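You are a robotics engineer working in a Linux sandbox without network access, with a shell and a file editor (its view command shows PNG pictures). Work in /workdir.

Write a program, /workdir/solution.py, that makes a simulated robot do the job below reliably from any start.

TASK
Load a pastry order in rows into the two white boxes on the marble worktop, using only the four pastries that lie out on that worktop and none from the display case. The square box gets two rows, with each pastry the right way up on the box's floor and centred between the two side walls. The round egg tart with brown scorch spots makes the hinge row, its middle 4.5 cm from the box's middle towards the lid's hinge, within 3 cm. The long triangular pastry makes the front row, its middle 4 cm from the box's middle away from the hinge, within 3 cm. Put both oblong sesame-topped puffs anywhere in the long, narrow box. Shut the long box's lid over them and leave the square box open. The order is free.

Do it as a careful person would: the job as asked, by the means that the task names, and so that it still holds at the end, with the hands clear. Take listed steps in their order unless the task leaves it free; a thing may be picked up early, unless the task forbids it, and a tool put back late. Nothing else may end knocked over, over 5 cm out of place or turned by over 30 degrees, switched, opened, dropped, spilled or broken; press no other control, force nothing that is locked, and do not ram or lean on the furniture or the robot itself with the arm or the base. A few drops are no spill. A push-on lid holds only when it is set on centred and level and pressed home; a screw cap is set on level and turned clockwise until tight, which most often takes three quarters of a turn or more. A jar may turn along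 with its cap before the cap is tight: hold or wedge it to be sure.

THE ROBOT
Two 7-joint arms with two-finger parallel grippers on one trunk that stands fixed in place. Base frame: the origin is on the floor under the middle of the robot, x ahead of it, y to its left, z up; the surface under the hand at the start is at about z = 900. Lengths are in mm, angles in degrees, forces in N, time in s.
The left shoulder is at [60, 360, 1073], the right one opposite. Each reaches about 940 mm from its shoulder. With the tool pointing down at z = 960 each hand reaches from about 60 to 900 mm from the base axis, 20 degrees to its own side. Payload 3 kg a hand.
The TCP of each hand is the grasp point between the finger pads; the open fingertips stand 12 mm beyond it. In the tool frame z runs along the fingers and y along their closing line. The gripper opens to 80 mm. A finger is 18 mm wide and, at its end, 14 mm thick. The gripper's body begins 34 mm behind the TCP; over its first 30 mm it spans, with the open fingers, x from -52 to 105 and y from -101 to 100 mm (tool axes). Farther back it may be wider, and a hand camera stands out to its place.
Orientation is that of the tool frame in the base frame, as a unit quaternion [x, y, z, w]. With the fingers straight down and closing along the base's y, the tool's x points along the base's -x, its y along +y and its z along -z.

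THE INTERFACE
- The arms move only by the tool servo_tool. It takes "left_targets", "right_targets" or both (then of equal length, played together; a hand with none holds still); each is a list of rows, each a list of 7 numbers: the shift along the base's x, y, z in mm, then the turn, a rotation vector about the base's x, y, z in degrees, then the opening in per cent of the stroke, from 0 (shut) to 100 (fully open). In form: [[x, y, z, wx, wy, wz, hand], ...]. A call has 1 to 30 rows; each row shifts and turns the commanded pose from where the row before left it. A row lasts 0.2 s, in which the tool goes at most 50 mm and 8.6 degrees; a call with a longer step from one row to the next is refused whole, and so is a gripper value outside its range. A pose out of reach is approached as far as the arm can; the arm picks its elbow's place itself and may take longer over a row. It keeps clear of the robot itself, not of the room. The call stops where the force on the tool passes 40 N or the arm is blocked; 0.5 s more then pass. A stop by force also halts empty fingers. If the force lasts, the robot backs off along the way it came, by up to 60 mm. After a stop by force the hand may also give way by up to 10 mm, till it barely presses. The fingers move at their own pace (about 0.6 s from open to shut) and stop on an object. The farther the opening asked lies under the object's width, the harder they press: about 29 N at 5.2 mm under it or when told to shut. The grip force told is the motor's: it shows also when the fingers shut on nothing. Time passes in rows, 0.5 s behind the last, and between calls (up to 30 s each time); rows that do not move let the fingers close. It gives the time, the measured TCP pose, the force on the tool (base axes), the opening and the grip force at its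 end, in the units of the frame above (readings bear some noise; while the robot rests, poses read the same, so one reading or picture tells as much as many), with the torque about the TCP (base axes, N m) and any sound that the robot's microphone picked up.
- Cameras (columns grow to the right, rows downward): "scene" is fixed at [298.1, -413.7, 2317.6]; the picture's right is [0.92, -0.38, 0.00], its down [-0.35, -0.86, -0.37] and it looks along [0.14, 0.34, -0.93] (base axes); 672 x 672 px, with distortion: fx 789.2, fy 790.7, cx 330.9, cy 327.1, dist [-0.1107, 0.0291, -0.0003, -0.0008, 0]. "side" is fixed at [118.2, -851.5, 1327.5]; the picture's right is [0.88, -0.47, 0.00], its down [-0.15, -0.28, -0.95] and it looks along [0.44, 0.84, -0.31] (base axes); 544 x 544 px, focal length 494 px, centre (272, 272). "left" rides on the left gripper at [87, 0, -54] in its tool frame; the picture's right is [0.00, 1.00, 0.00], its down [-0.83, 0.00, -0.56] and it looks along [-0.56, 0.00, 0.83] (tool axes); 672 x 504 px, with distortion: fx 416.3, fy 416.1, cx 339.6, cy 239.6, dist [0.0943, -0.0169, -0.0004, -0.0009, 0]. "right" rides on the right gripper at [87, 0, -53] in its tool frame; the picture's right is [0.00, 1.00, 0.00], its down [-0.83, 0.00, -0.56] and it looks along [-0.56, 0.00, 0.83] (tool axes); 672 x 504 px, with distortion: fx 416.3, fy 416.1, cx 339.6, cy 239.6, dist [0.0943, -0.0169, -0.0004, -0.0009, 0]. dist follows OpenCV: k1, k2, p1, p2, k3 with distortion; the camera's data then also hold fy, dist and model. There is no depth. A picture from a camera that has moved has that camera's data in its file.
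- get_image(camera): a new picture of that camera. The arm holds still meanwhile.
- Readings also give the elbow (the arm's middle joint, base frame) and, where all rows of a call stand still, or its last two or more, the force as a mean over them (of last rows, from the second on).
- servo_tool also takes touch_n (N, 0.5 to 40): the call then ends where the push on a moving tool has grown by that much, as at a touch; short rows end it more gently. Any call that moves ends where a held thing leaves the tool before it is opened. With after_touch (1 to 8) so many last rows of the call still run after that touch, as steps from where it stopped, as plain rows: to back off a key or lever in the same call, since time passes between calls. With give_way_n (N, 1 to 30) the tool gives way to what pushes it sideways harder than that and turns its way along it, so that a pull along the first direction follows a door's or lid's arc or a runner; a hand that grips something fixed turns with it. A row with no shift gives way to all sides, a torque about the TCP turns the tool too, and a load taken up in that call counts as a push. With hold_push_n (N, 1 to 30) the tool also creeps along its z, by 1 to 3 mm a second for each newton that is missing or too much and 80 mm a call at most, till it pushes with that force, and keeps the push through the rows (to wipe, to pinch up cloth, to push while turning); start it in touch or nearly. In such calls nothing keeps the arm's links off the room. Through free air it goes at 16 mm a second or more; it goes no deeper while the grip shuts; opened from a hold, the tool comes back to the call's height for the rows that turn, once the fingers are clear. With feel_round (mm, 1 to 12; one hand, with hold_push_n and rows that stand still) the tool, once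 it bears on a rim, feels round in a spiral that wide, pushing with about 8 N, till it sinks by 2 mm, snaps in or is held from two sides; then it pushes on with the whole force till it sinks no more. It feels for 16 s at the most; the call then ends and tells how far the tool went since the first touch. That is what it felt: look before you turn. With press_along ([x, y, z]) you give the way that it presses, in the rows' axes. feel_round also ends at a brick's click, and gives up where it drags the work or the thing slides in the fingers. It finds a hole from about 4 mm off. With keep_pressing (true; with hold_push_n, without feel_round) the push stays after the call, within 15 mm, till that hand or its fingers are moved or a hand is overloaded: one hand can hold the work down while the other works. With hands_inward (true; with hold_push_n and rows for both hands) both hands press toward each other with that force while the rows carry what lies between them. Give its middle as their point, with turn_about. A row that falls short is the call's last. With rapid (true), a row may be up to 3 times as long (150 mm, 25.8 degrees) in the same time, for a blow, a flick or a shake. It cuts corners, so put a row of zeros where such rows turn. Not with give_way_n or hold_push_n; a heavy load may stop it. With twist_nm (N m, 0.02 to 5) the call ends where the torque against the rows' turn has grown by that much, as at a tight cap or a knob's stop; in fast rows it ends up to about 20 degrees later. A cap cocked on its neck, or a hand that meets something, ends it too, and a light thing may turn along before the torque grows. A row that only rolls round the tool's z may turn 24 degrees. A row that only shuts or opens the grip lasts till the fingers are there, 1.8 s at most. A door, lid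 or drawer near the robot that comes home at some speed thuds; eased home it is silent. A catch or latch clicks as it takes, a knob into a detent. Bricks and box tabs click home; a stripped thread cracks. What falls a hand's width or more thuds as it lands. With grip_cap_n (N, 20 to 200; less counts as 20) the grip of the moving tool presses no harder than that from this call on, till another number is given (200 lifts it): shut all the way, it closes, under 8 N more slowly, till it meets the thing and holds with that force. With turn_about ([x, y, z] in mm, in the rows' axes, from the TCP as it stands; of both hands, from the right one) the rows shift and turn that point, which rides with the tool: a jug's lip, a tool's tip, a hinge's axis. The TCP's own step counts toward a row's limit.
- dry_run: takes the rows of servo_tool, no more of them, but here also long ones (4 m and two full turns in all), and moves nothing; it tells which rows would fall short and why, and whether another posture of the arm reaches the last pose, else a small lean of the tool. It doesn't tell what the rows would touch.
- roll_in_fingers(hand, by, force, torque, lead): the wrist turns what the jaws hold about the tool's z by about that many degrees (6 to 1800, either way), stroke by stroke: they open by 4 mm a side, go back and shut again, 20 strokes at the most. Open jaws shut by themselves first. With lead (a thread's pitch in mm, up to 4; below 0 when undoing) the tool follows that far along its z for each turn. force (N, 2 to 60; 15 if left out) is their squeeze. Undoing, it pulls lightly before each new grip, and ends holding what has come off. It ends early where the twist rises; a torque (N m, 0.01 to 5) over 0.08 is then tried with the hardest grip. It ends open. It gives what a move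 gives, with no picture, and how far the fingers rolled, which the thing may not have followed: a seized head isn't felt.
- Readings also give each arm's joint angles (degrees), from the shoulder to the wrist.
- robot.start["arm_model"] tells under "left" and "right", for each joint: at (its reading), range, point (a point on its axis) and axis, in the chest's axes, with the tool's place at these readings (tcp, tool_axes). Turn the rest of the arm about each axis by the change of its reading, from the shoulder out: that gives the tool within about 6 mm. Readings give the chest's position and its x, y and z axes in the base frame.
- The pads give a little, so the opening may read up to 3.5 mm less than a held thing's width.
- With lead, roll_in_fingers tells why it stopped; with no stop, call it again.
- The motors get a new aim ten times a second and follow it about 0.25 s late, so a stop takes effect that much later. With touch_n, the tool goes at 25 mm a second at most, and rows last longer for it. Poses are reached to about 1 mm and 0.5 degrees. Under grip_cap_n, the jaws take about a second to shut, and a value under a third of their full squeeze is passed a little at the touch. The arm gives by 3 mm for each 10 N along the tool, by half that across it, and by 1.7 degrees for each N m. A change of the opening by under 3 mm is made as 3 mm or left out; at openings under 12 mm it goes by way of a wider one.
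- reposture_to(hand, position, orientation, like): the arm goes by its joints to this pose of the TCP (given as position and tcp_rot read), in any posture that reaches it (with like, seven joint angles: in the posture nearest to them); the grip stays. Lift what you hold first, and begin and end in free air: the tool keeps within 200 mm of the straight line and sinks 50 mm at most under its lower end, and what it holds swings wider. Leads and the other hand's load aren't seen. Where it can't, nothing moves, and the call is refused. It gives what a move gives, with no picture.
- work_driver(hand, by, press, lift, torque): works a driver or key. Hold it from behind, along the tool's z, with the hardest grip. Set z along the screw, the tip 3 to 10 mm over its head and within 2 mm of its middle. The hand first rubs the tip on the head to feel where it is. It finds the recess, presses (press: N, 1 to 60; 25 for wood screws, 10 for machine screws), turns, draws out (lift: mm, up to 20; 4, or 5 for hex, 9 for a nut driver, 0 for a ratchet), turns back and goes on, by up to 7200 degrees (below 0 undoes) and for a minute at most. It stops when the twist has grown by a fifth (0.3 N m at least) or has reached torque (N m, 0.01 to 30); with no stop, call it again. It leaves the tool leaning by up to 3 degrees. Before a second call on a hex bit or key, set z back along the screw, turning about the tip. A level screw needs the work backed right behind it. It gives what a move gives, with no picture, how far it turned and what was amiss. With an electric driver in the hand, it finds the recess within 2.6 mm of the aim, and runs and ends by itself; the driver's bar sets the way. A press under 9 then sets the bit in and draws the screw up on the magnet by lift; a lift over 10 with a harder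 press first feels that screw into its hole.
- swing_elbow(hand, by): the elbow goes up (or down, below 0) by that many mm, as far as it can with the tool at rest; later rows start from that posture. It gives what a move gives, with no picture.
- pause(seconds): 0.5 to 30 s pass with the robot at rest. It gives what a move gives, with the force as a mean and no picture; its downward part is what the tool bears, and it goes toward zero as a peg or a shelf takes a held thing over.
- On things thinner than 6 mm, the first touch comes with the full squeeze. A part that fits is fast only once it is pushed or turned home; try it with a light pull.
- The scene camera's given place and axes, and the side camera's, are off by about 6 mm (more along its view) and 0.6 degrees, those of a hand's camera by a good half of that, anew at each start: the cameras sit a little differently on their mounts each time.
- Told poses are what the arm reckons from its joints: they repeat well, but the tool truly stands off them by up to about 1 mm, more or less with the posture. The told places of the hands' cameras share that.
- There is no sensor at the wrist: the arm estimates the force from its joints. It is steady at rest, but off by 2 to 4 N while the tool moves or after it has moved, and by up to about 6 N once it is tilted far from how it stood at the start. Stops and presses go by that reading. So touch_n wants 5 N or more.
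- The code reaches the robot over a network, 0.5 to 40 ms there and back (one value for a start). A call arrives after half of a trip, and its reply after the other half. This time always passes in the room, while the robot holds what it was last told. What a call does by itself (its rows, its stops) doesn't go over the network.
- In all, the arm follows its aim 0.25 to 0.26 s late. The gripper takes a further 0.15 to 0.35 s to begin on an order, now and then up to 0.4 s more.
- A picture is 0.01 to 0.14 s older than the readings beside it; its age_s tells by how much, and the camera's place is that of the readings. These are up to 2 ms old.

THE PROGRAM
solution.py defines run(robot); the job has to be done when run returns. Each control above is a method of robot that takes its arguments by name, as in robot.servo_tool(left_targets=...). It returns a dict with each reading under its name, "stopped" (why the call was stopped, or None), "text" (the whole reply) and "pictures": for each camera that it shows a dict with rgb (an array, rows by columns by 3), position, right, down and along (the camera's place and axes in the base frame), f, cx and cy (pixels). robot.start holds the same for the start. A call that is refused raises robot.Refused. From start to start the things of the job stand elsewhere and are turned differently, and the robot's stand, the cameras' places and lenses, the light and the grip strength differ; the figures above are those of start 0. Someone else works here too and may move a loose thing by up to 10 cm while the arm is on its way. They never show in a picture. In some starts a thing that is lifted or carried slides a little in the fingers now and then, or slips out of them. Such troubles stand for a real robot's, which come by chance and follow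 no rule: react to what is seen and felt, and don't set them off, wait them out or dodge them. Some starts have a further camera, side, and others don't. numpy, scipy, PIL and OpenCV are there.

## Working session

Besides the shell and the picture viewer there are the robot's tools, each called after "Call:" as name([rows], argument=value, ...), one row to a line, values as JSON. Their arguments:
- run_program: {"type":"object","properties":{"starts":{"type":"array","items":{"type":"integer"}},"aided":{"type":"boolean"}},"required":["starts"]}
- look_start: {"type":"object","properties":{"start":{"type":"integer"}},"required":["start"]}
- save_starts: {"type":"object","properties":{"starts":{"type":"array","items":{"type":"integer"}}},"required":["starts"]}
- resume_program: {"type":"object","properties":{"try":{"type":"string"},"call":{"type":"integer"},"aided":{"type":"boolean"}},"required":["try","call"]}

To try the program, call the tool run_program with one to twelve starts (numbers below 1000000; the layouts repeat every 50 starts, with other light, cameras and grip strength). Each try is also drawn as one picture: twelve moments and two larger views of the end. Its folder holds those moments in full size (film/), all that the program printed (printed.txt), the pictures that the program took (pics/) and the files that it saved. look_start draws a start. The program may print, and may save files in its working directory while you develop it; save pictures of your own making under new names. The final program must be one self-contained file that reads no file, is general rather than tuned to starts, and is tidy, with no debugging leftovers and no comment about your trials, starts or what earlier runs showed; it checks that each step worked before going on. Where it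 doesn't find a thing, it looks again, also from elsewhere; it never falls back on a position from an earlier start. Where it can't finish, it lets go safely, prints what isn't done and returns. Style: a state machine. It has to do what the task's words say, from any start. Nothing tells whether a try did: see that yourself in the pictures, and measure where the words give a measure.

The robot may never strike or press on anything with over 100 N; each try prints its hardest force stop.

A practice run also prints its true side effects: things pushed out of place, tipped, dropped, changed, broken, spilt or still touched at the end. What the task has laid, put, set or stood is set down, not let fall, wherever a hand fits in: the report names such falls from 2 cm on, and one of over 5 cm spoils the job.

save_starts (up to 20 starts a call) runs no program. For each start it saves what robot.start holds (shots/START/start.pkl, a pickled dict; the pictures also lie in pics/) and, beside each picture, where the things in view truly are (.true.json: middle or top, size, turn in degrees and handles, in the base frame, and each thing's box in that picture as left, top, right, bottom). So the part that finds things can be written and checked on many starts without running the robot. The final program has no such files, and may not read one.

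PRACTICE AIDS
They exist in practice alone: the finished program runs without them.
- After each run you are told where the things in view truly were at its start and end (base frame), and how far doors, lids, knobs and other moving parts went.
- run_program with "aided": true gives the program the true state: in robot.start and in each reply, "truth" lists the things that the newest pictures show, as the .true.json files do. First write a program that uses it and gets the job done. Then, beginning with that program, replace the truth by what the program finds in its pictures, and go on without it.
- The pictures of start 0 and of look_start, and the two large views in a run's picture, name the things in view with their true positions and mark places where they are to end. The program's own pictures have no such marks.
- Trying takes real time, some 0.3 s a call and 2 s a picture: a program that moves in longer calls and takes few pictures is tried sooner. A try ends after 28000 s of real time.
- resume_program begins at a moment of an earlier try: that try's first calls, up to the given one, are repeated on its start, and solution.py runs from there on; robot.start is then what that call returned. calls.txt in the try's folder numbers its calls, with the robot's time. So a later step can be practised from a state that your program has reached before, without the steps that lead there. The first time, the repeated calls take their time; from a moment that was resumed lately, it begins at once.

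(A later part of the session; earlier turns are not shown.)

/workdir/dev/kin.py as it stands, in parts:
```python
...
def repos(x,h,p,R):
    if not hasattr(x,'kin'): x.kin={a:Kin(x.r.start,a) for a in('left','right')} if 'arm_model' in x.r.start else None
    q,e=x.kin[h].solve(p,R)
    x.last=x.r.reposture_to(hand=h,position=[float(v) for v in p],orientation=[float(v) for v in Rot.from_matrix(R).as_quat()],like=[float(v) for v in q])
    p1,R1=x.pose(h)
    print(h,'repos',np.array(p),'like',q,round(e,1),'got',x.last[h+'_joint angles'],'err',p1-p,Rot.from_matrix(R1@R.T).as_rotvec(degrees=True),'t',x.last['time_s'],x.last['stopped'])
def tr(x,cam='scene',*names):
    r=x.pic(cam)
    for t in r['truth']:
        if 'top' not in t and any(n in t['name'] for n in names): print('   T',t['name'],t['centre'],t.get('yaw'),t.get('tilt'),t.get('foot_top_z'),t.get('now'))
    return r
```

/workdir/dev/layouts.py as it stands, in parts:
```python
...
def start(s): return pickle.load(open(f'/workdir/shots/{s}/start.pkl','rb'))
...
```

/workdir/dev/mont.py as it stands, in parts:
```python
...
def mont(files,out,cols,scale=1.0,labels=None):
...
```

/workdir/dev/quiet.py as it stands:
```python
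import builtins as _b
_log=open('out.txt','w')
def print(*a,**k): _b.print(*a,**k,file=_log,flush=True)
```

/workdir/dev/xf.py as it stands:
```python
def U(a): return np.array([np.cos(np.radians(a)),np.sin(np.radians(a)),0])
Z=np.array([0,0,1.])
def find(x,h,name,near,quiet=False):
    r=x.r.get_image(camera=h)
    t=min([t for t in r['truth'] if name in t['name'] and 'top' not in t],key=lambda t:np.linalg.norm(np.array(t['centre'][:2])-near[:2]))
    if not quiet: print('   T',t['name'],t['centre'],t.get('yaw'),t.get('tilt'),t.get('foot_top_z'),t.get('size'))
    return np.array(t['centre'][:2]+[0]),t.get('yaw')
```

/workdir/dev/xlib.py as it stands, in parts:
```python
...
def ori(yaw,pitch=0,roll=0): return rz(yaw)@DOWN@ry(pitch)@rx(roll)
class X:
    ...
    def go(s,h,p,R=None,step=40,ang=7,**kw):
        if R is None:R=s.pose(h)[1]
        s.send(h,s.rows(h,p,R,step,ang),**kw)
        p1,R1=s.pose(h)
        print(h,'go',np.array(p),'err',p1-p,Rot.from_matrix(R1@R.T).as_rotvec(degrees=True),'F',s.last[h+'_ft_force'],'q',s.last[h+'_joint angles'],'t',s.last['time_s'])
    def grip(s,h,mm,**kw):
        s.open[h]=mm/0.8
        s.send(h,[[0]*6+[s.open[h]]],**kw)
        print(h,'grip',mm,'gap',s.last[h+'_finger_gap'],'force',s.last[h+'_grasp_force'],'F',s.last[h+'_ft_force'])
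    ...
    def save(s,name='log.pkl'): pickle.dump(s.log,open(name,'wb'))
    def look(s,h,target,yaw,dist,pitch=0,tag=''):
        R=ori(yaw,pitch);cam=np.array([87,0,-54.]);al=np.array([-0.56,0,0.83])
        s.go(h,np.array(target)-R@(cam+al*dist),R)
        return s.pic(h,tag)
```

View /workdir/dev/m2.png

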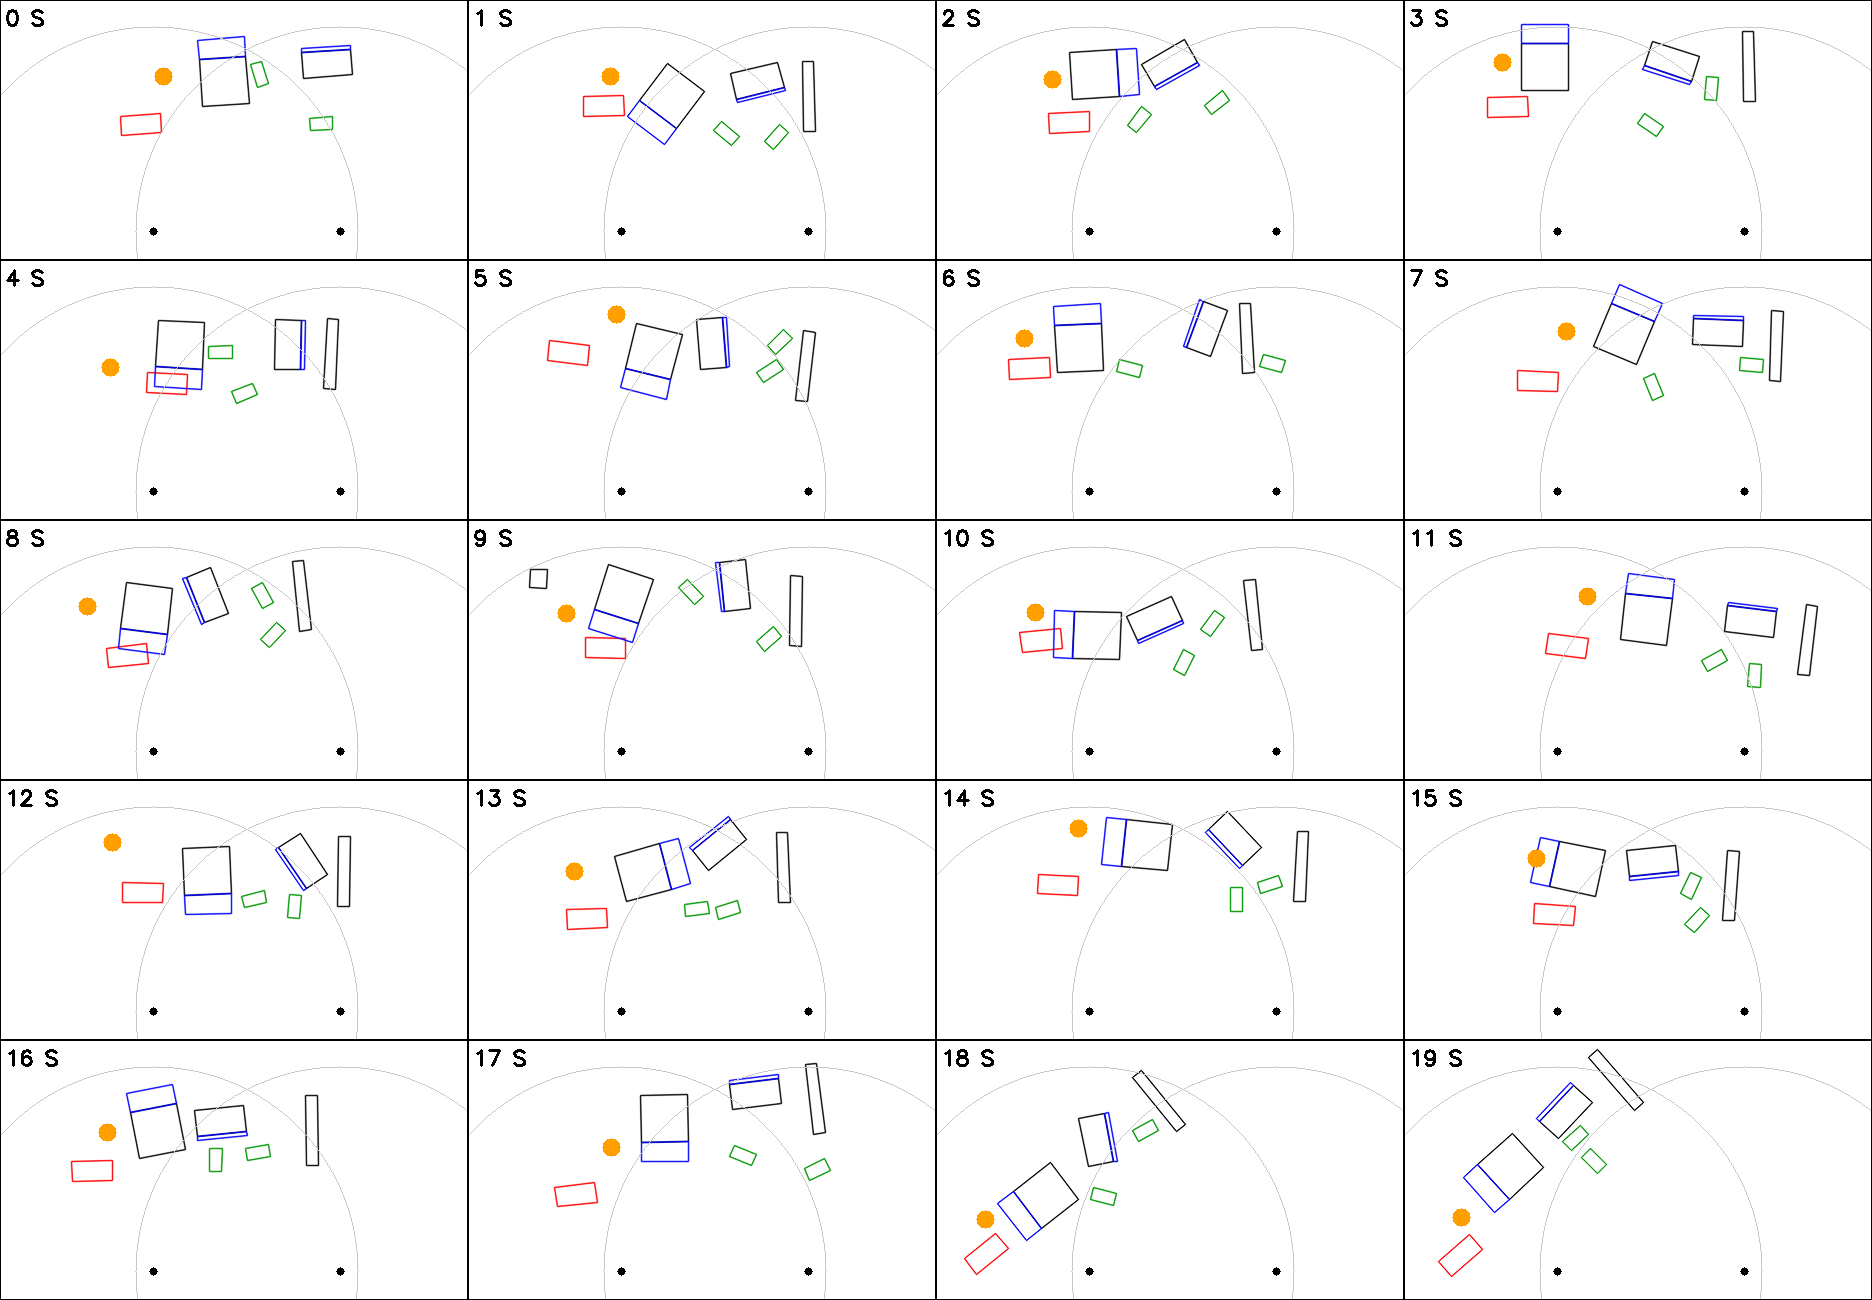

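View /workdir/dev/m1.png

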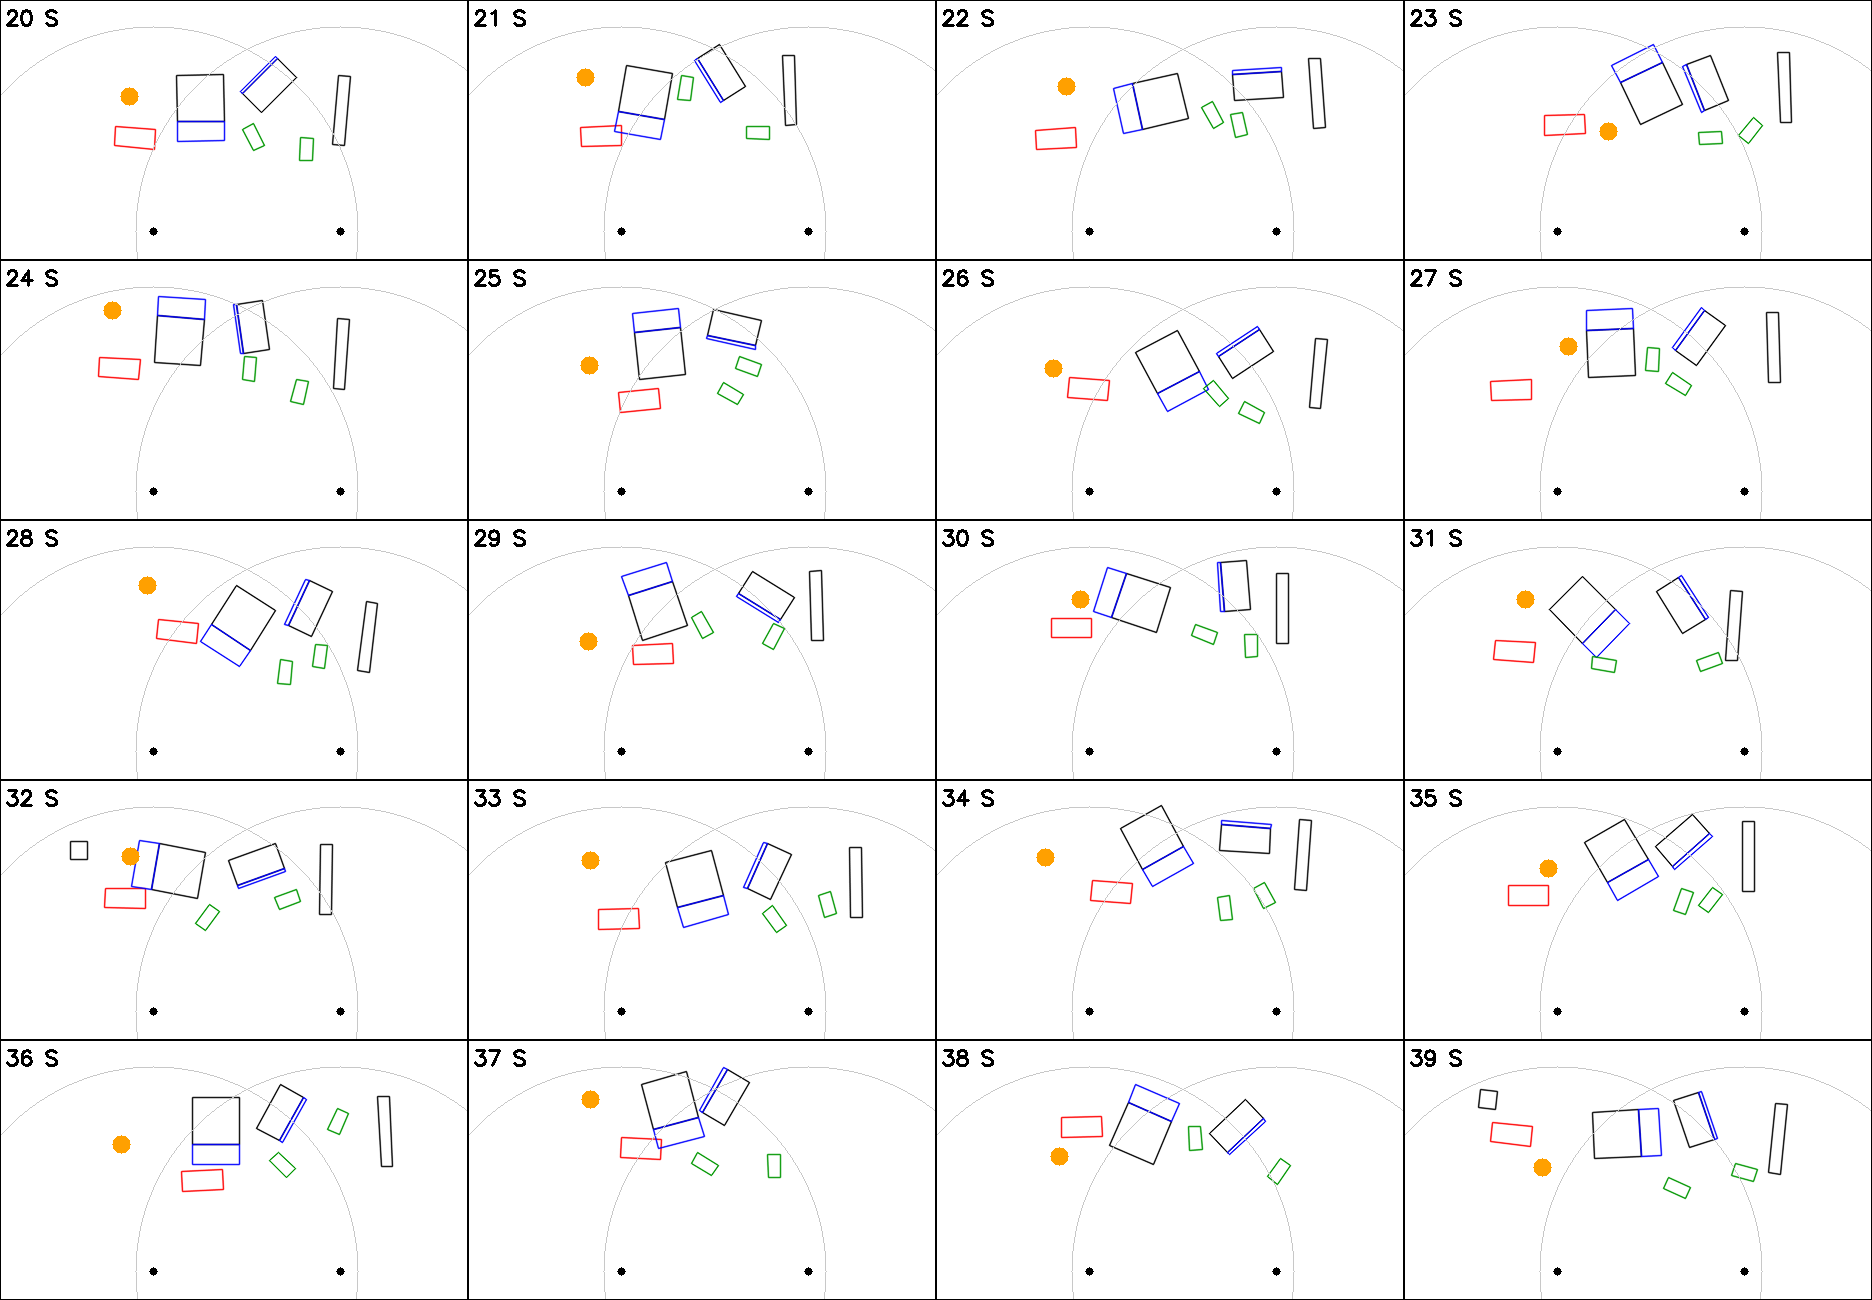

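```bash
cd /workdir && cat > dev/x9.py <<'E'
def run(robot):
    x=X(robot)
    h='right'
    c=np.array([705,-308,0.]);yaw=-86;v=U(yaw+90);u=U(yaw)
    R=ori(yaw+90)   # tool -x toward hinge
    hinge=c+v*50+Z*953
    def at(a,r,off): # point off the outer face of the lid
        d=-v*np.cos(np.radians(a))+Z*np.sin(np.radians(a));n=v*np.sin(np.radians(a))+Z*np.cos(np.radians(a))
        return hinge+d*r+n*off
    def tcp(a,r,off): return at(a,r,off)+Z*12+v*9
    repos(x,h,c+Z*1190,R)
    x.grip(h,30)
    p=tcp(98,80,15)
    x.go(h,p+Z*60,R);tr(x,h,'long');tr(x,'side','long')
    x.go(h,p,R,step=15);tr(x,h,'long')
    for a in (95,85,75,60,45,30,20,15,10,6,3,0,-2):
        x.go(h,tcp(a,80,1),R,step=8,**({'touch_n':8} if a<20 else {}));print(a,x.last['text'][-200:] if 'ound' in x.last['text'] else '');tr(x,h,'long')
        if a in(45,15,6,0):tr(x,'side','none')
    x.go(h,tcp(0,80,60),R,step=15);tr(x,h,'long');tr(x,'side','long')
    robot.pause(seconds=10);tr(x,h,'long')
    x.look(h,c+Z*930,yaw+90,250,pitch=-20);tr(x,h,'long')
    x.save()
E
cat dev/quiet.py dev/xlib.py dev/kin.py dev/xf.py dev/x9.py > solution.py
```

```text
(no output)
```

Call:
run_program(starts=[0], aided=true)

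```text
start 0: the program ran to its end; ended at 31 s after 45 calls; force stops 0; side effects: puff box was pushed out of place; picture: runs/011_start0/film.png
truly, at the start (base frame, mm): portuguese egg tart middle [656.0, 321.0, 915.0], turned -117.0 degrees; four-tart box top [636.0, 88.0, 901.0], turned -86.0 degrees; curry puff middle [471.0, 408.0, 918.0], turned -86.0 degrees; sesame pork puff middle [664.0, -48.0, 919.0], turned -162.0 degrees; long puff box top [705.0, -308.0, 901.0], turned -86.0 degrees; sesame pork puff middle [474.0, -285.0, 919.0], turned -87.0 degrees; long puff box lid middle [762.0, -304.0, 1008.0], turned to 98.0 degrees (shut 0.0, open 115.0); four-tart box lid middle [767.0, 97.0, 1038.0], turned to 115.0 degrees (shut 0.0, open 115.0); four-tart box middle [636.0, 88.0, 925.0], turned -86.0 degrees; long puff box middle [705.0, -308.0, 926.0], turned -86.0 degrees
truly, at the end (base frame, mm): portuguese egg tart middle [656.0, 321.0, 915.0], turned -117.0 degrees; four-tart box top [636.0, 88.0, 901.0], turned -86.0 degrees; curry puff middle [471.0, 408.0, 918.0], turned -86.0 degrees; sesame pork puff middle [664.0, -48.0, 919.0], turned -162.0 degrees; sesame pork puff middle [474.0, -285.0, 919.0], turned -87.0 degrees; long puff box lid middle [645.0, -311.0, 952.0], turned to -0.0 degrees (shut 0.0, open 115.0); long puff box middle [651.0, -311.0, 926.0], turned -86.0 degrees; tongs middle [676.0, -536.0, 915.0], turned 4.0 degrees; four-tart box lid middle [767.0, 97.0, 1038.0], turned to 115.0 degrees (shut 0.0, open 115.0); four-tart box middle [636.0, 88.0, 925.0], turned -86.0 degrees
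truly, parts that move: long puff box lid turns from 0 (shut) to 115 (open) degrees: 98 at the start, -0 to 98 on the way, -0 at the end; four-tart box lid turns from 0 (shut) to 115 (open) degrees: 115 at the start, 115 to 115 on the way, 115 at the end
```

```bash
cd /workdir && cut -c1-200 runs/011_start0/out.txt | sed 's/ q \[.*//' ; ls runs/011_start0/pics
```

```text
right repos [ 705. -308. 1190.] like [ 4.6 16.5 -0.  79.2  0.  84.3  0.6] 0.0 got [1.9, 16.6, 3.2, 79.0, -0.5, 84.5, 0.8] err [-0.1 -0.3 -0.3] [0.3 0.1 0.2] t 1.7 None
right grip 30 gap 29.4 force 0.1 F [0.2, 0.5, 0.4]
right go [ 789.8 -302.1 1102.1] err [-0.1 -0.2  0.9] [ 0.2  0.1 -0.3] F [0.5, 1.4, 1.3]
   T long puff box lid [762.0, -304.0, 1008.0] None None None 98.0
   T long puff box [705.0, -308.0, 926.0] -86.0 0 [900.0, 952.0] None
   T long puff box lid [762.0, -304.0, 1008.0] None None None 98.0
   T long puff box [705.0, -308.0, 926.0] -86.0 0 [900.0, 952.0] None
right go [ 789.8 -302.1 1042.1] err [-0.3 -0.1 -0. ] [ 0.1 -0.2  0.1] F [0.6, -0.7, 0.6]
   T long puff box lid [762.0, -304.0, 1008.0] None None None 98.0
   T long puff box [705.0, -308.0, 926.0] -86.0 0 [900.0, 952.0] None
right go [ 771.8 -303.3 1044.6] err [ 0.2 -0.2 -1. ] [-0.1  0.3  0.1] F [0.6, -0.7, -0.3]
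95 
   T long puff box lid [757.0, -304.0, 1009.0] None None None 94.1
   T long puff box [703.0, -308.0, 926.0] -86.0 0 [900.0, 952.0] None
right go [ 757.9 -304.3 1044.8] err [-0.1  0.1  0.1] [ 0.1 -0.2  0.1] F [0.7, -0.6, 0.7]
85 
   T long puff box lid [747.0, -305.0, 1009.0] None None None 88.2
   T long puff box [700.0, -308.0, 926.0] -86.0 0 [900.0, 952.0] None
right go [ 744.2 -305.3 1042.5] err [-0.4  0.5  0.5] [-0.   0.1 -0.3] F [0.8, -0.3, 0.4]
75 
   T long puff box lid [734.0, -306.0, 1009.0] None None None 86.6
   T long puff box [688.0, -309.0, 926.0] -86.0 0 [900.0, 952.0] None
right go [ 724.8 -306.6 1034.8] err [ 0.8 -0.8  0. ] [0.  0.  0.2] F [1.8, -0.3, 0.6]
60 
   T long puff box lid [716.0, -306.0, 1008.0] None None None 82.9
   T long puff box [673.0, -309.0, 926.0] -86.0 0 [900.0, 952.0] None
right go [ 708.1 -307.8 1022.3] err [-0.3  0.4 -0.9] [-0.   0.1 -0.3] F [1.0, 0.1, 1.0]
45 
   T long puff box lid [697.0, -308.0, 1007.0] None None None 74.3
   T long puff box [663.0, -310.0, 926.0] -86.0 0 [900.0, 952.0] None
right go [ 695.2 -308.7 1005.9] err [0.5 0.1 0.6] [-0.   0.2  0.2] F [1.4, 0.9, 0.6]
30 
   T long puff box lid [680.0, -309.0, 1003.0] None None None 65.2
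   T long puff box [654.0, -311.0, 926.0] -86.0 0 [900.0, 952.0] None
right go [ 689.2 -309.1  993.3] err [-0.6  0.  -0.6] [-0.2 -0.4  0.2] F [1.3, 0.6, 0.8]
20 
   T long puff box lid [664.0, -310.0, 995.0] None None None 49.5
   T long puff box [651.0, -311.0, 926.0] -85.0 0 [900.0, 952.0] None
right go [ 687.  -309.3  986.7] err [ 0.6 -0.4  1. ] [-0.1  0.2 -0.3] F [1.1, 0.7, 1.6]
15 
   T long puff box lid [659.0, -310.0, 990.0] None None None 41.8
   T long puff box [650.0, -311.0, 926.0] -85.0 0 [900.0, 952.0] None
right go [ 685.4 -309.4  979.9] err [ 0.3  0.5 -0.7] [ 0.5 -0.1  0.1] F [0.3, 0.5, 1.6]
10 
   T long puff box lid [650.0, -311.0, 977.0] None None None 26.6
   T long puff box [650.0, -311.0, 926.0] -85.0 0 [900.0, 952.0] None
right go [ 684.6 -309.4  974.4] err [-0.4 -0.4  0.4] [-0.1  0.1 -0.3] F [-0.5, 1.3, 1.2]
6 
   T long puff box lid [647.0, -311.0, 969.0] None None None 17.5
   T long puff box [650.0, -311.0, 926.0] -86.0 0 [900.0, 952.0] None
right go [ 684.2 -309.5  970.2] err [ 0.1 -0.3 -0.8] [-0.1  0.1  0.2] F [-0.3, 1.7, 2.5]
3 
   T long puff box lid [645.0, -311.0, 958.0] None None None 6.5
   T long puff box [650.0, -311.0, 926.0] -86.0 0 [900.0, 952.0] None
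right go [ 684.1 -309.5  966. ] err [0.5 0.8 0.6] [ 0.1 -0.6  0.2] F [0.7, 1.4, 1.7]
0 
   T long puff box lid [645.0, -311.0, 952.0] None None None -0.0
   T long puff box [651.0, -310.0, 926.0] -86.0 0 [900.0, 952.0] None
right go [ 684.1 -309.5  963.2] err [-0.6  0.2  3.3] [ 0.   0.  -0.3] F [0.8, 1.7, 6.0]
-2 
   T long puff box lid [645.0, -311.0, 952.0] None None None -0.0
   T long puff box [651.0, -310.0, 926.0] -86.0 0 [900.0, 952.0] None
right go [ 684.1 -309.5 1025. ] err [ 0.1 -0.6 -3.9] [-0.1  0.1  0.2] F [0.0, 0.8, -0.7]
   T long puff box lid [645.0, -311.0, 952.0] None None None -0.0
   T long puff box [651.0, -311.0, 926.0] -86.0 0 [900.0, 952.0] None
   T long puff box lid [645.0, -311.0, 952.0] None None None -0.0
   T long puff box [651.0, -311.0, 926.0] -86.0 0 [900.0, 952.0] None
   T long puff box lid [645.0, -311.0, 952.0] None None None -0.0
   T long puff box [651.0, -311.0, 926.0] -86.0 0 [900.0, 952.0] None
right go [ 602.9 -315.1 1056.1] err [1.2 0.7 0.5] [0.3 0.2 0.1] F [1.3, -0.1, 0.5]
   T long puff box lid [645.0, -311.0, 952.0] None None None -0.0
   T long puff box [651.0, -311.0, 926.0] -86.0 0 [900.0, 952.0] None
000_left.json
000_left.png
000_right.json
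000_right.png
000_scene.json
000_scene.png
000_side.json
000_side.png
004_right.json
004_right.png
005_side.json
005_side.png
008_right.json
008_right.png
010_right.json
010_right.png
012_right.json
012_right.png
014_right.json
014_right.png
016_right.json
016_right.png
019_right.json
019_right.png
020_side.json
020_side.png
022_right.json
022_right.png
024_right.json
024_right.png
026_right.json
026_right.png
027_side.json
027_side.png
029_right.json
029_right.png
031_right.json
031_right.png
032_side.json
032_side.png
035_right.json
035_right.png
037_right.json
037_right.png
038_side.json
038_side.png
040_right.json
040_right.png
042_right.json
042_right.png
043_side.json
043_side.png
046_right.json
046_right.png
048_right.json
048_right.png
049_right.json
049_right.png
```

View /workdir/runs/011_start0/film.png

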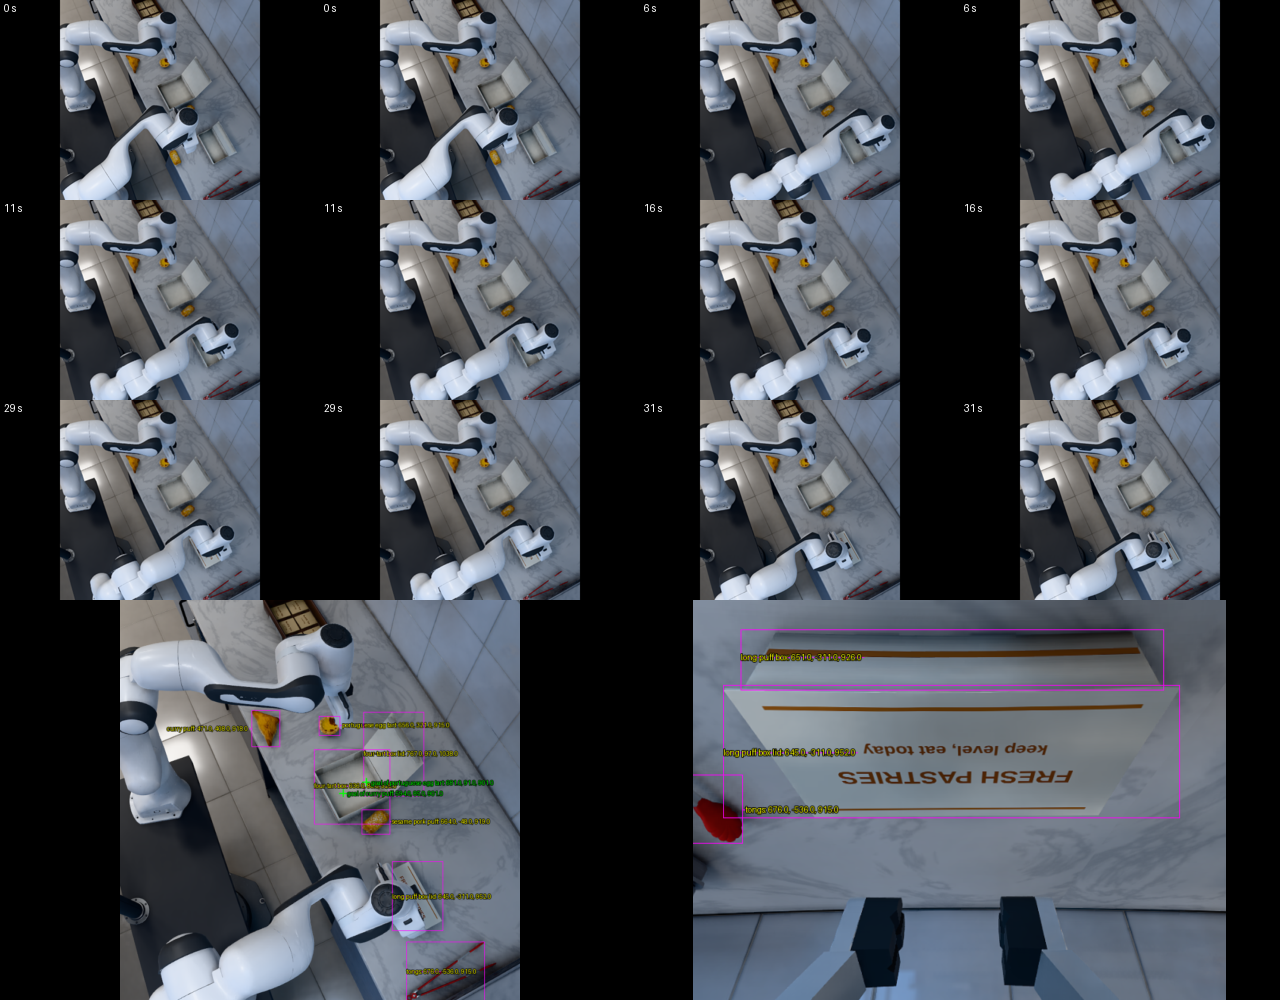

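```bash
cd /workdir && df -h . /tmp | cat
python3 - <<'E'
import sys;sys.path.insert(0,'dev')
from layouts import *
A=np.array([start(s)['left_elbow']+start(s)['right_elbow']+start(s)['left_position']+start(s)['right_position']+start(s)['chest position'] for s in range(40)])
np.set_printoptions(precision=0,suppress=True,linewidth=150)
print(A.min(0));print(A.max(0))
print(start(0)['arm_model']['left'])
E
cat > dev/x10.py <<'E'
def run(robot):
    x=X(robot);T={}
    def pic(cam,tag):
        r=x.pic(cam,tag)
        for t in r['truth']:
            if 'top' not in t and 'moves' not in t: T[(t['name'],tuple(np.round(np.array(t['centre'])/60)))]=t
        p=r['pictures'][cam];p['rgb']=cv2.imencode('.png',p['rgb'])[1]
    S={'left':np.array([60,360,0.]),'right':np.array([60,-360,0.])}
    def survey(h,az):
        repos(x,h,S[h]+U(az)*400+Z*1330,ori(az,14));pic(h,f'survey{az}')
    survey('left',45);survey('right',-45);pic('scene','park')
    survey('right',30);survey('right',0);survey('left',-30);survey('left',0)
    if not any('curry' in k[0] for k in T): survey('left',80)
    survey('left',20);survey('right',-20)
    for h in('left','right'):
        for t in sorted(list(T.values()),key=lambda t:t['centre'][1]):
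            c=np.array(t['centre'])
            if (c[1]>0)!=(h=='left') or c[0]<50 or not any(k in t['name'] for k in('box',)) or 'tea' in t['name']: continue
            d=c-S[h];az=np.degrees(np.arctan2(d[1],d[0]))
            for dy in(-55,55):
                R=ori(az+dy,10);al=R@[-0.56,0,0.83];p=c-R@[87,0,-54.];p=p+al*(1185-p[2])/al[2]
                try: repos(x,h,p,R);pic(h,t['name'])
                except robot.Refused as e: print('refused',e)
        repos(x,h,S[h]+U(20 if h=='left' else -20)*400+Z*1330,ori(20 if h=='left' else -20,14))
    x.save()
E
cat dev/quiet.py dev/xlib.py dev/kin.py dev/xf.py dev/x10.py > solution.py
```

```text
Filesystem      Size  Used Avail Use% Mounted on
/dev/vda        252G  2.0G   80G   3% /
/dev/vda        252G  2.0G   80G   3% /
[-139.  312. 1331.  -22. -387. 1350.  330.   85. 1163.  335. -418. 1169.   -0.   -0. 1073.]
[ 188.  377. 1400.  194. -250. 1399.  641.  473. 1268.  639.   62. 1273.    0.    0. 1073.]
{'at': [10.16, 0.95, 4.76, 93.98, -0.08, 85.08, 14.96], 'range': [[-164.0, 164.0], [-99.0, 99.0], [-164.0, 164.0], [6.0, 174.0], [-164.0, 164.0], [-33.0, 179.0], [-209.0, 119.0]], 'point': [[60.0, 360.0, 0.0], [60.0, 360.0, 0.0], [65.2, 359.1, 316.0], [144.9, 337.8, 314.6], [521.4, 237.6, 363.8], [521.4, 237.6, 363.8], [606.5, 215.0, 256.8]], 'axis': [[0.0, 0.0, -1.0], [0.1763, 0.9843, 0.0], [-0.0163, 0.0029, -0.9999], [0.2573, 0.9663, -0.0014], [-0.9627, 0.2565, 0.0859], [0.2574, 0.9663, 0.0001], [0.0001, -0.0001, 1.0]], 'slides': [False, False, False, False, False, False, False], 'tcp': [606.4, 215.0, 156.8], 'tool_axes': [[-1.0, -0.0007, 0.0001], [-0.0007, 1.0, 0.0001], [-0.0001, 0.0001, -1.0]]}
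```

Call:
run_program(starts=[4,9,17,18], aided=true)

```text
start 4: the program ran to its end; ended at 26 s after 23 calls; force stops 0; side effects: none; picture: runs/012_start4/film.png
truly, at the start (base frame, mm): portuguese egg tart middle [537.0, 525.0, 915.0], turned -122.0 degrees; four-tart box top [624.0, 257.0, 901.0], turned 87.0 degrees; curry puff middle [476.0, 307.0, 918.0], turned -93.0 degrees; sesame pork puff middle [595.0, 102.0, 919.0], turned 91.0 degrees; long puff box top [624.0, -159.0, 901.0], turned 179.0 degrees; sesame pork puff middle [438.0, 10.0, 919.0], turned 112.0 degrees; long puff box lid middle [623.0, -216.0, 1008.0], turned to 98.0 degrees (shut 0.0, open 115.0); four-tart box lid middle [493.0, 264.0, 1038.0], turned to 115.0 degrees (shut 0.0, open 115.0); long puff box middle [624.0, -159.0, 926.0], turned 179.0 degrees; four-tart box middle [624.0, 257.0, 925.0], turned 87.0 degrees; tongs middle [588.0, -324.0, 915.0], turned -3.0 degrees
truly, at the end (base frame, mm): portuguese egg tart middle [537.0, 525.0, 915.0], turned -122.0 degrees; four-tart box top [624.0, 257.0, 901.0], turned 87.0 degrees; curry puff middle [476.0, 307.0, 918.0], turned -93.0 degrees; sesame pork puff middle [595.0, 102.0, 919.0], turned 91.0 degrees; sesame pork puff middle [438.0, 10.0, 919.0], turned 112.0 degrees; long puff box lid middle [623.0, -216.0, 1008.0], turned to 98.0 degrees (shut 0.0, open 115.0); four-tart box lid middle [493.0, 264.0, 1038.0], turned to 115.0 degrees (shut 0.0, open 115.0)
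truly, parts that move: long puff box lid turns from 0 (shut) to 115 (open) degrees: 98 at the start, 98 to 98 on the way, 98 at the end; four-tart box lid turns from 0 (shut) to 115 (open) degrees: 115 at the start, 115 to 115 on the way, 115 at the end

start 9: the program ran to its end; ended at 28 s after 23 calls; force stops 0; side effects: none; picture: runs/012_start9/film.png
truly, at the start (base frame, mm): portuguese egg tart middle [589.0, 572.0, 915.0], turned 49.0 degrees; four-tart box top [664.0, 351.0, 901.0], turned 72.0 degrees; curry puff middle [457.0, 421.0, 918.0], turned -91.0 degrees; sesame pork puff middle [673.0, 93.0, 919.0], turned -138.0 degrees; long puff box top [698.0, -77.0, 901.0], turned 6.0 degrees; sesame pork puff middle [492.0, -208.0, 919.0], turned 130.0 degrees; long puff box lid middle [692.0, -20.0, 1008.0], turned to 98.0 degrees (shut 0.0, open 115.0); four-tart box lid middle [539.0, 391.0, 1038.0], turned to 115.0 degrees (shut 0.0, open 115.0); four-tart box middle [664.0, 351.0, 925.0], turned 72.0 degrees; long puff box middle [698.0, -77.0, 926.0], turned 6.0 degrees; tongs middle [600.0, -312.0, 915.0], turned -1.0 degrees; tea bag sachet middle [724.0, 678.0, 910.0], turned -92.0 degrees
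truly, at the end (base frame, mm): portuguese egg tart middle [589.0, 572.0, 915.0], turned 49.0 degrees; four-tart box top [664.0, 351.0, 901.0], turned 72.0 degrees; curry puff middle [457.0, 421.0, 918.0], turned -91.0 degrees; sesame pork puff middle [673.0, 93.0, 919.0], turned -138.0 degrees; sesame pork puff middle [492.0, -208.0, 919.0], turned 130.0 degrees; long puff box lid middle [692.0, -20.0, 1008.0], turned to 98.0 degrees (shut 0.0, open 115.0); four-tart box lid middle [539.0, 391.0, 1038.0], turned to 115.0 degrees (shut 0.0, open 115.0)
truly, parts that move: long puff box lid turns from 0 (shut) to 115 (open) degrees: 98 at the start, 98 to 98 on the way, 98 at the end; four-tart box lid turns from 0 (shut) to 115 (open) degrees: 115 at the start, 115 to 115 on the way, 115 at the end

start 17: the program ran to its end; ended at 25 s after 23 calls; force stops 0; side effects: none; picture: runs/012_start17/film.png
truly, at the start (base frame, mm): portuguese egg tart middle [535.0, 397.0, 915.0], turned -133.0 degrees; four-tart box top [649.0, 194.0, 901.0], turned 91.0 degrees; curry puff middle [355.0, 534.0, 918.0], turned -83.0 degrees; sesame pork puff middle [506.0, -107.0, 919.0], turned -114.0 degrees; long puff box top [742.0, -157.0, 901.0], turned -83.0 degrees; sesame pork puff middle [452.0, -394.0, 919.0], turned -64.0 degrees; long puff box lid middle [799.0, -150.0, 1008.0], turned to 98.0 degrees (shut 0.0, open 115.0); four-tart box lid middle [519.0, 191.0, 1038.0], turned to 115.0 degrees (shut 0.0, open 115.0); long puff box middle [742.0, -157.0, 926.0], turned -83.0 degrees; four-tart box middle [649.0, 194.0, 925.0], turned 91.0 degrees; tongs middle [724.0, -386.0, 915.0], turned 7.0 degrees
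truly, at the end (base frame, mm): portuguese egg tart middle [535.0, 397.0, 915.0], turned -133.0 degrees; four-tart box top [649.0, 194.0, 901.0], turned 91.0 degrees; curry puff middle [355.0, 534.0, 918.0], turned -83.0 degrees; sesame pork puff middle [506.0, -107.0, 919.0], turned -114.0 degrees; long puff box top [742.0, -157.0, 901.0], turned -83.0 degrees; sesame pork puff middle [452.0, -394.0, 919.0], turned -64.0 degrees; long puff box lid middle [799.0, -150.0, 1008.0], turned to 98.0 degrees (shut 0.0, open 115.0); four-tart box lid middle [519.0, 191.0, 1038.0], turned to 115.0 degrees (shut 0.0, open 115.0)
truly, parts that move: long puff box lid turns from 0 (shut) to 115 (open) degrees: 98 at the start, 98 to 98 on the way, 98 at the end; four-tart box lid turns from 0 (shut) to 115 (open) degrees: 115 at the start, 115 to 115 on the way, 115 at the end

start 18: the program ran to its end; ended at 35 s after 27 calls; force stops 0; side effects: none; picture: runs/012_start18/film.png
truly, at the start (base frame, mm): portuguese egg tart middle [261.0, 760.0, 915.0], turned -178.0 degrees; four-tart box top [352.0, 527.0, 901.0], turned 38.0 degrees; curry puff middle [128.0, 757.0, 918.0], turned -51.0 degrees; sesame pork puff middle [348.0, 307.0, 919.0], turned 76.0 degrees; long puff box top [565.0, 333.0, 901.0], turned -169.0 degrees; sesame pork puff middle [601.0, 145.0, 919.0], turned 119.0 degrees; long puff box lid middle [575.0, 277.0, 1008.0], turned to 98.0 degrees (shut 0.0, open 115.0); four-tart box lid middle [272.0, 631.0, 1038.0], turned to 115.0 degrees (shut 0.0, open 115.0); four-tart box middle [352.0, 527.0, 925.0], turned 38.0 degrees; long puff box middle [565.0, 333.0, 926.0], turned -169.0 degrees; tongs middle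 [715.0, 91.0, 915.0], turned 39.0 degrees
truly, at the end (base frame, mm): portuguese egg tart middle [261.0, 760.0, 915.0], turned -178.0 degrees; four-tart box top [352.0, 527.0, 901.0], turned 38.0 degrees; curry puff middle [128.0, 757.0, 918.0], turned -51.0 degrees; sesame pork puff middle [348.0, 307.0, 919.0], turned 76.0 degrees; long puff box top [565.0, 333.0, 901.0], turned -169.0 degrees; sesame pork puff middle [601.0, 145.0, 919.0], turned 119.0 degrees; long puff box lid middle [575.0, 277.0, 1008.0], turned to 98.0 degrees (shut 0.0, open 115.0); four-tart box lid middle [272.0, 631.0, 1038.0], turned to 115.0 degrees (shut 0.0, open 115.0); four-tart box middle [352.0, 527.0, 925.0], turned 38.0 degrees
truly, parts that move: long puff box lid turns from 0 (shut) to 115 (open) degrees: 98 at the start, 98 to 98 on the way, 98 at the end; four-tart box lid turns from 0 (shut) to 115 (open) degrees: 115 at the start, 115 to 115 on the way, 115 at the end
```

```bash
cd /workdir && cat > dev/logs.py <<'E'
import pickle,cv2,numpy as np
def load(d):
    out=[]
    for cam,tag,r,last in pickle.load(open(d+'/log.pkl','rb')):
        p=dict(r['pictures'][cam])
        if np.ndim(p['rgb'])<3: p['rgb']=cv2.imdecode(p['rgb'],1)
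        for k in('position','right','down','along'): p[k]=np.array(p[k],float)
        out.append(dict(cam=cam,tag=tag,pic=p,truth=r.get('truth'),last=last))
    return out
E
python3 - <<'E'
import sys;sys.path.insert(0,'dev')
from logs import *;from mont import mont
L=load('runs/012_start9')
mont([l['pic']['rgb'][:504,:,::-1] for l in L],'dev/m1.png',4,0.7,[l['cam']+l['tag'] for l in L])
E
```

```text
(no output)
```

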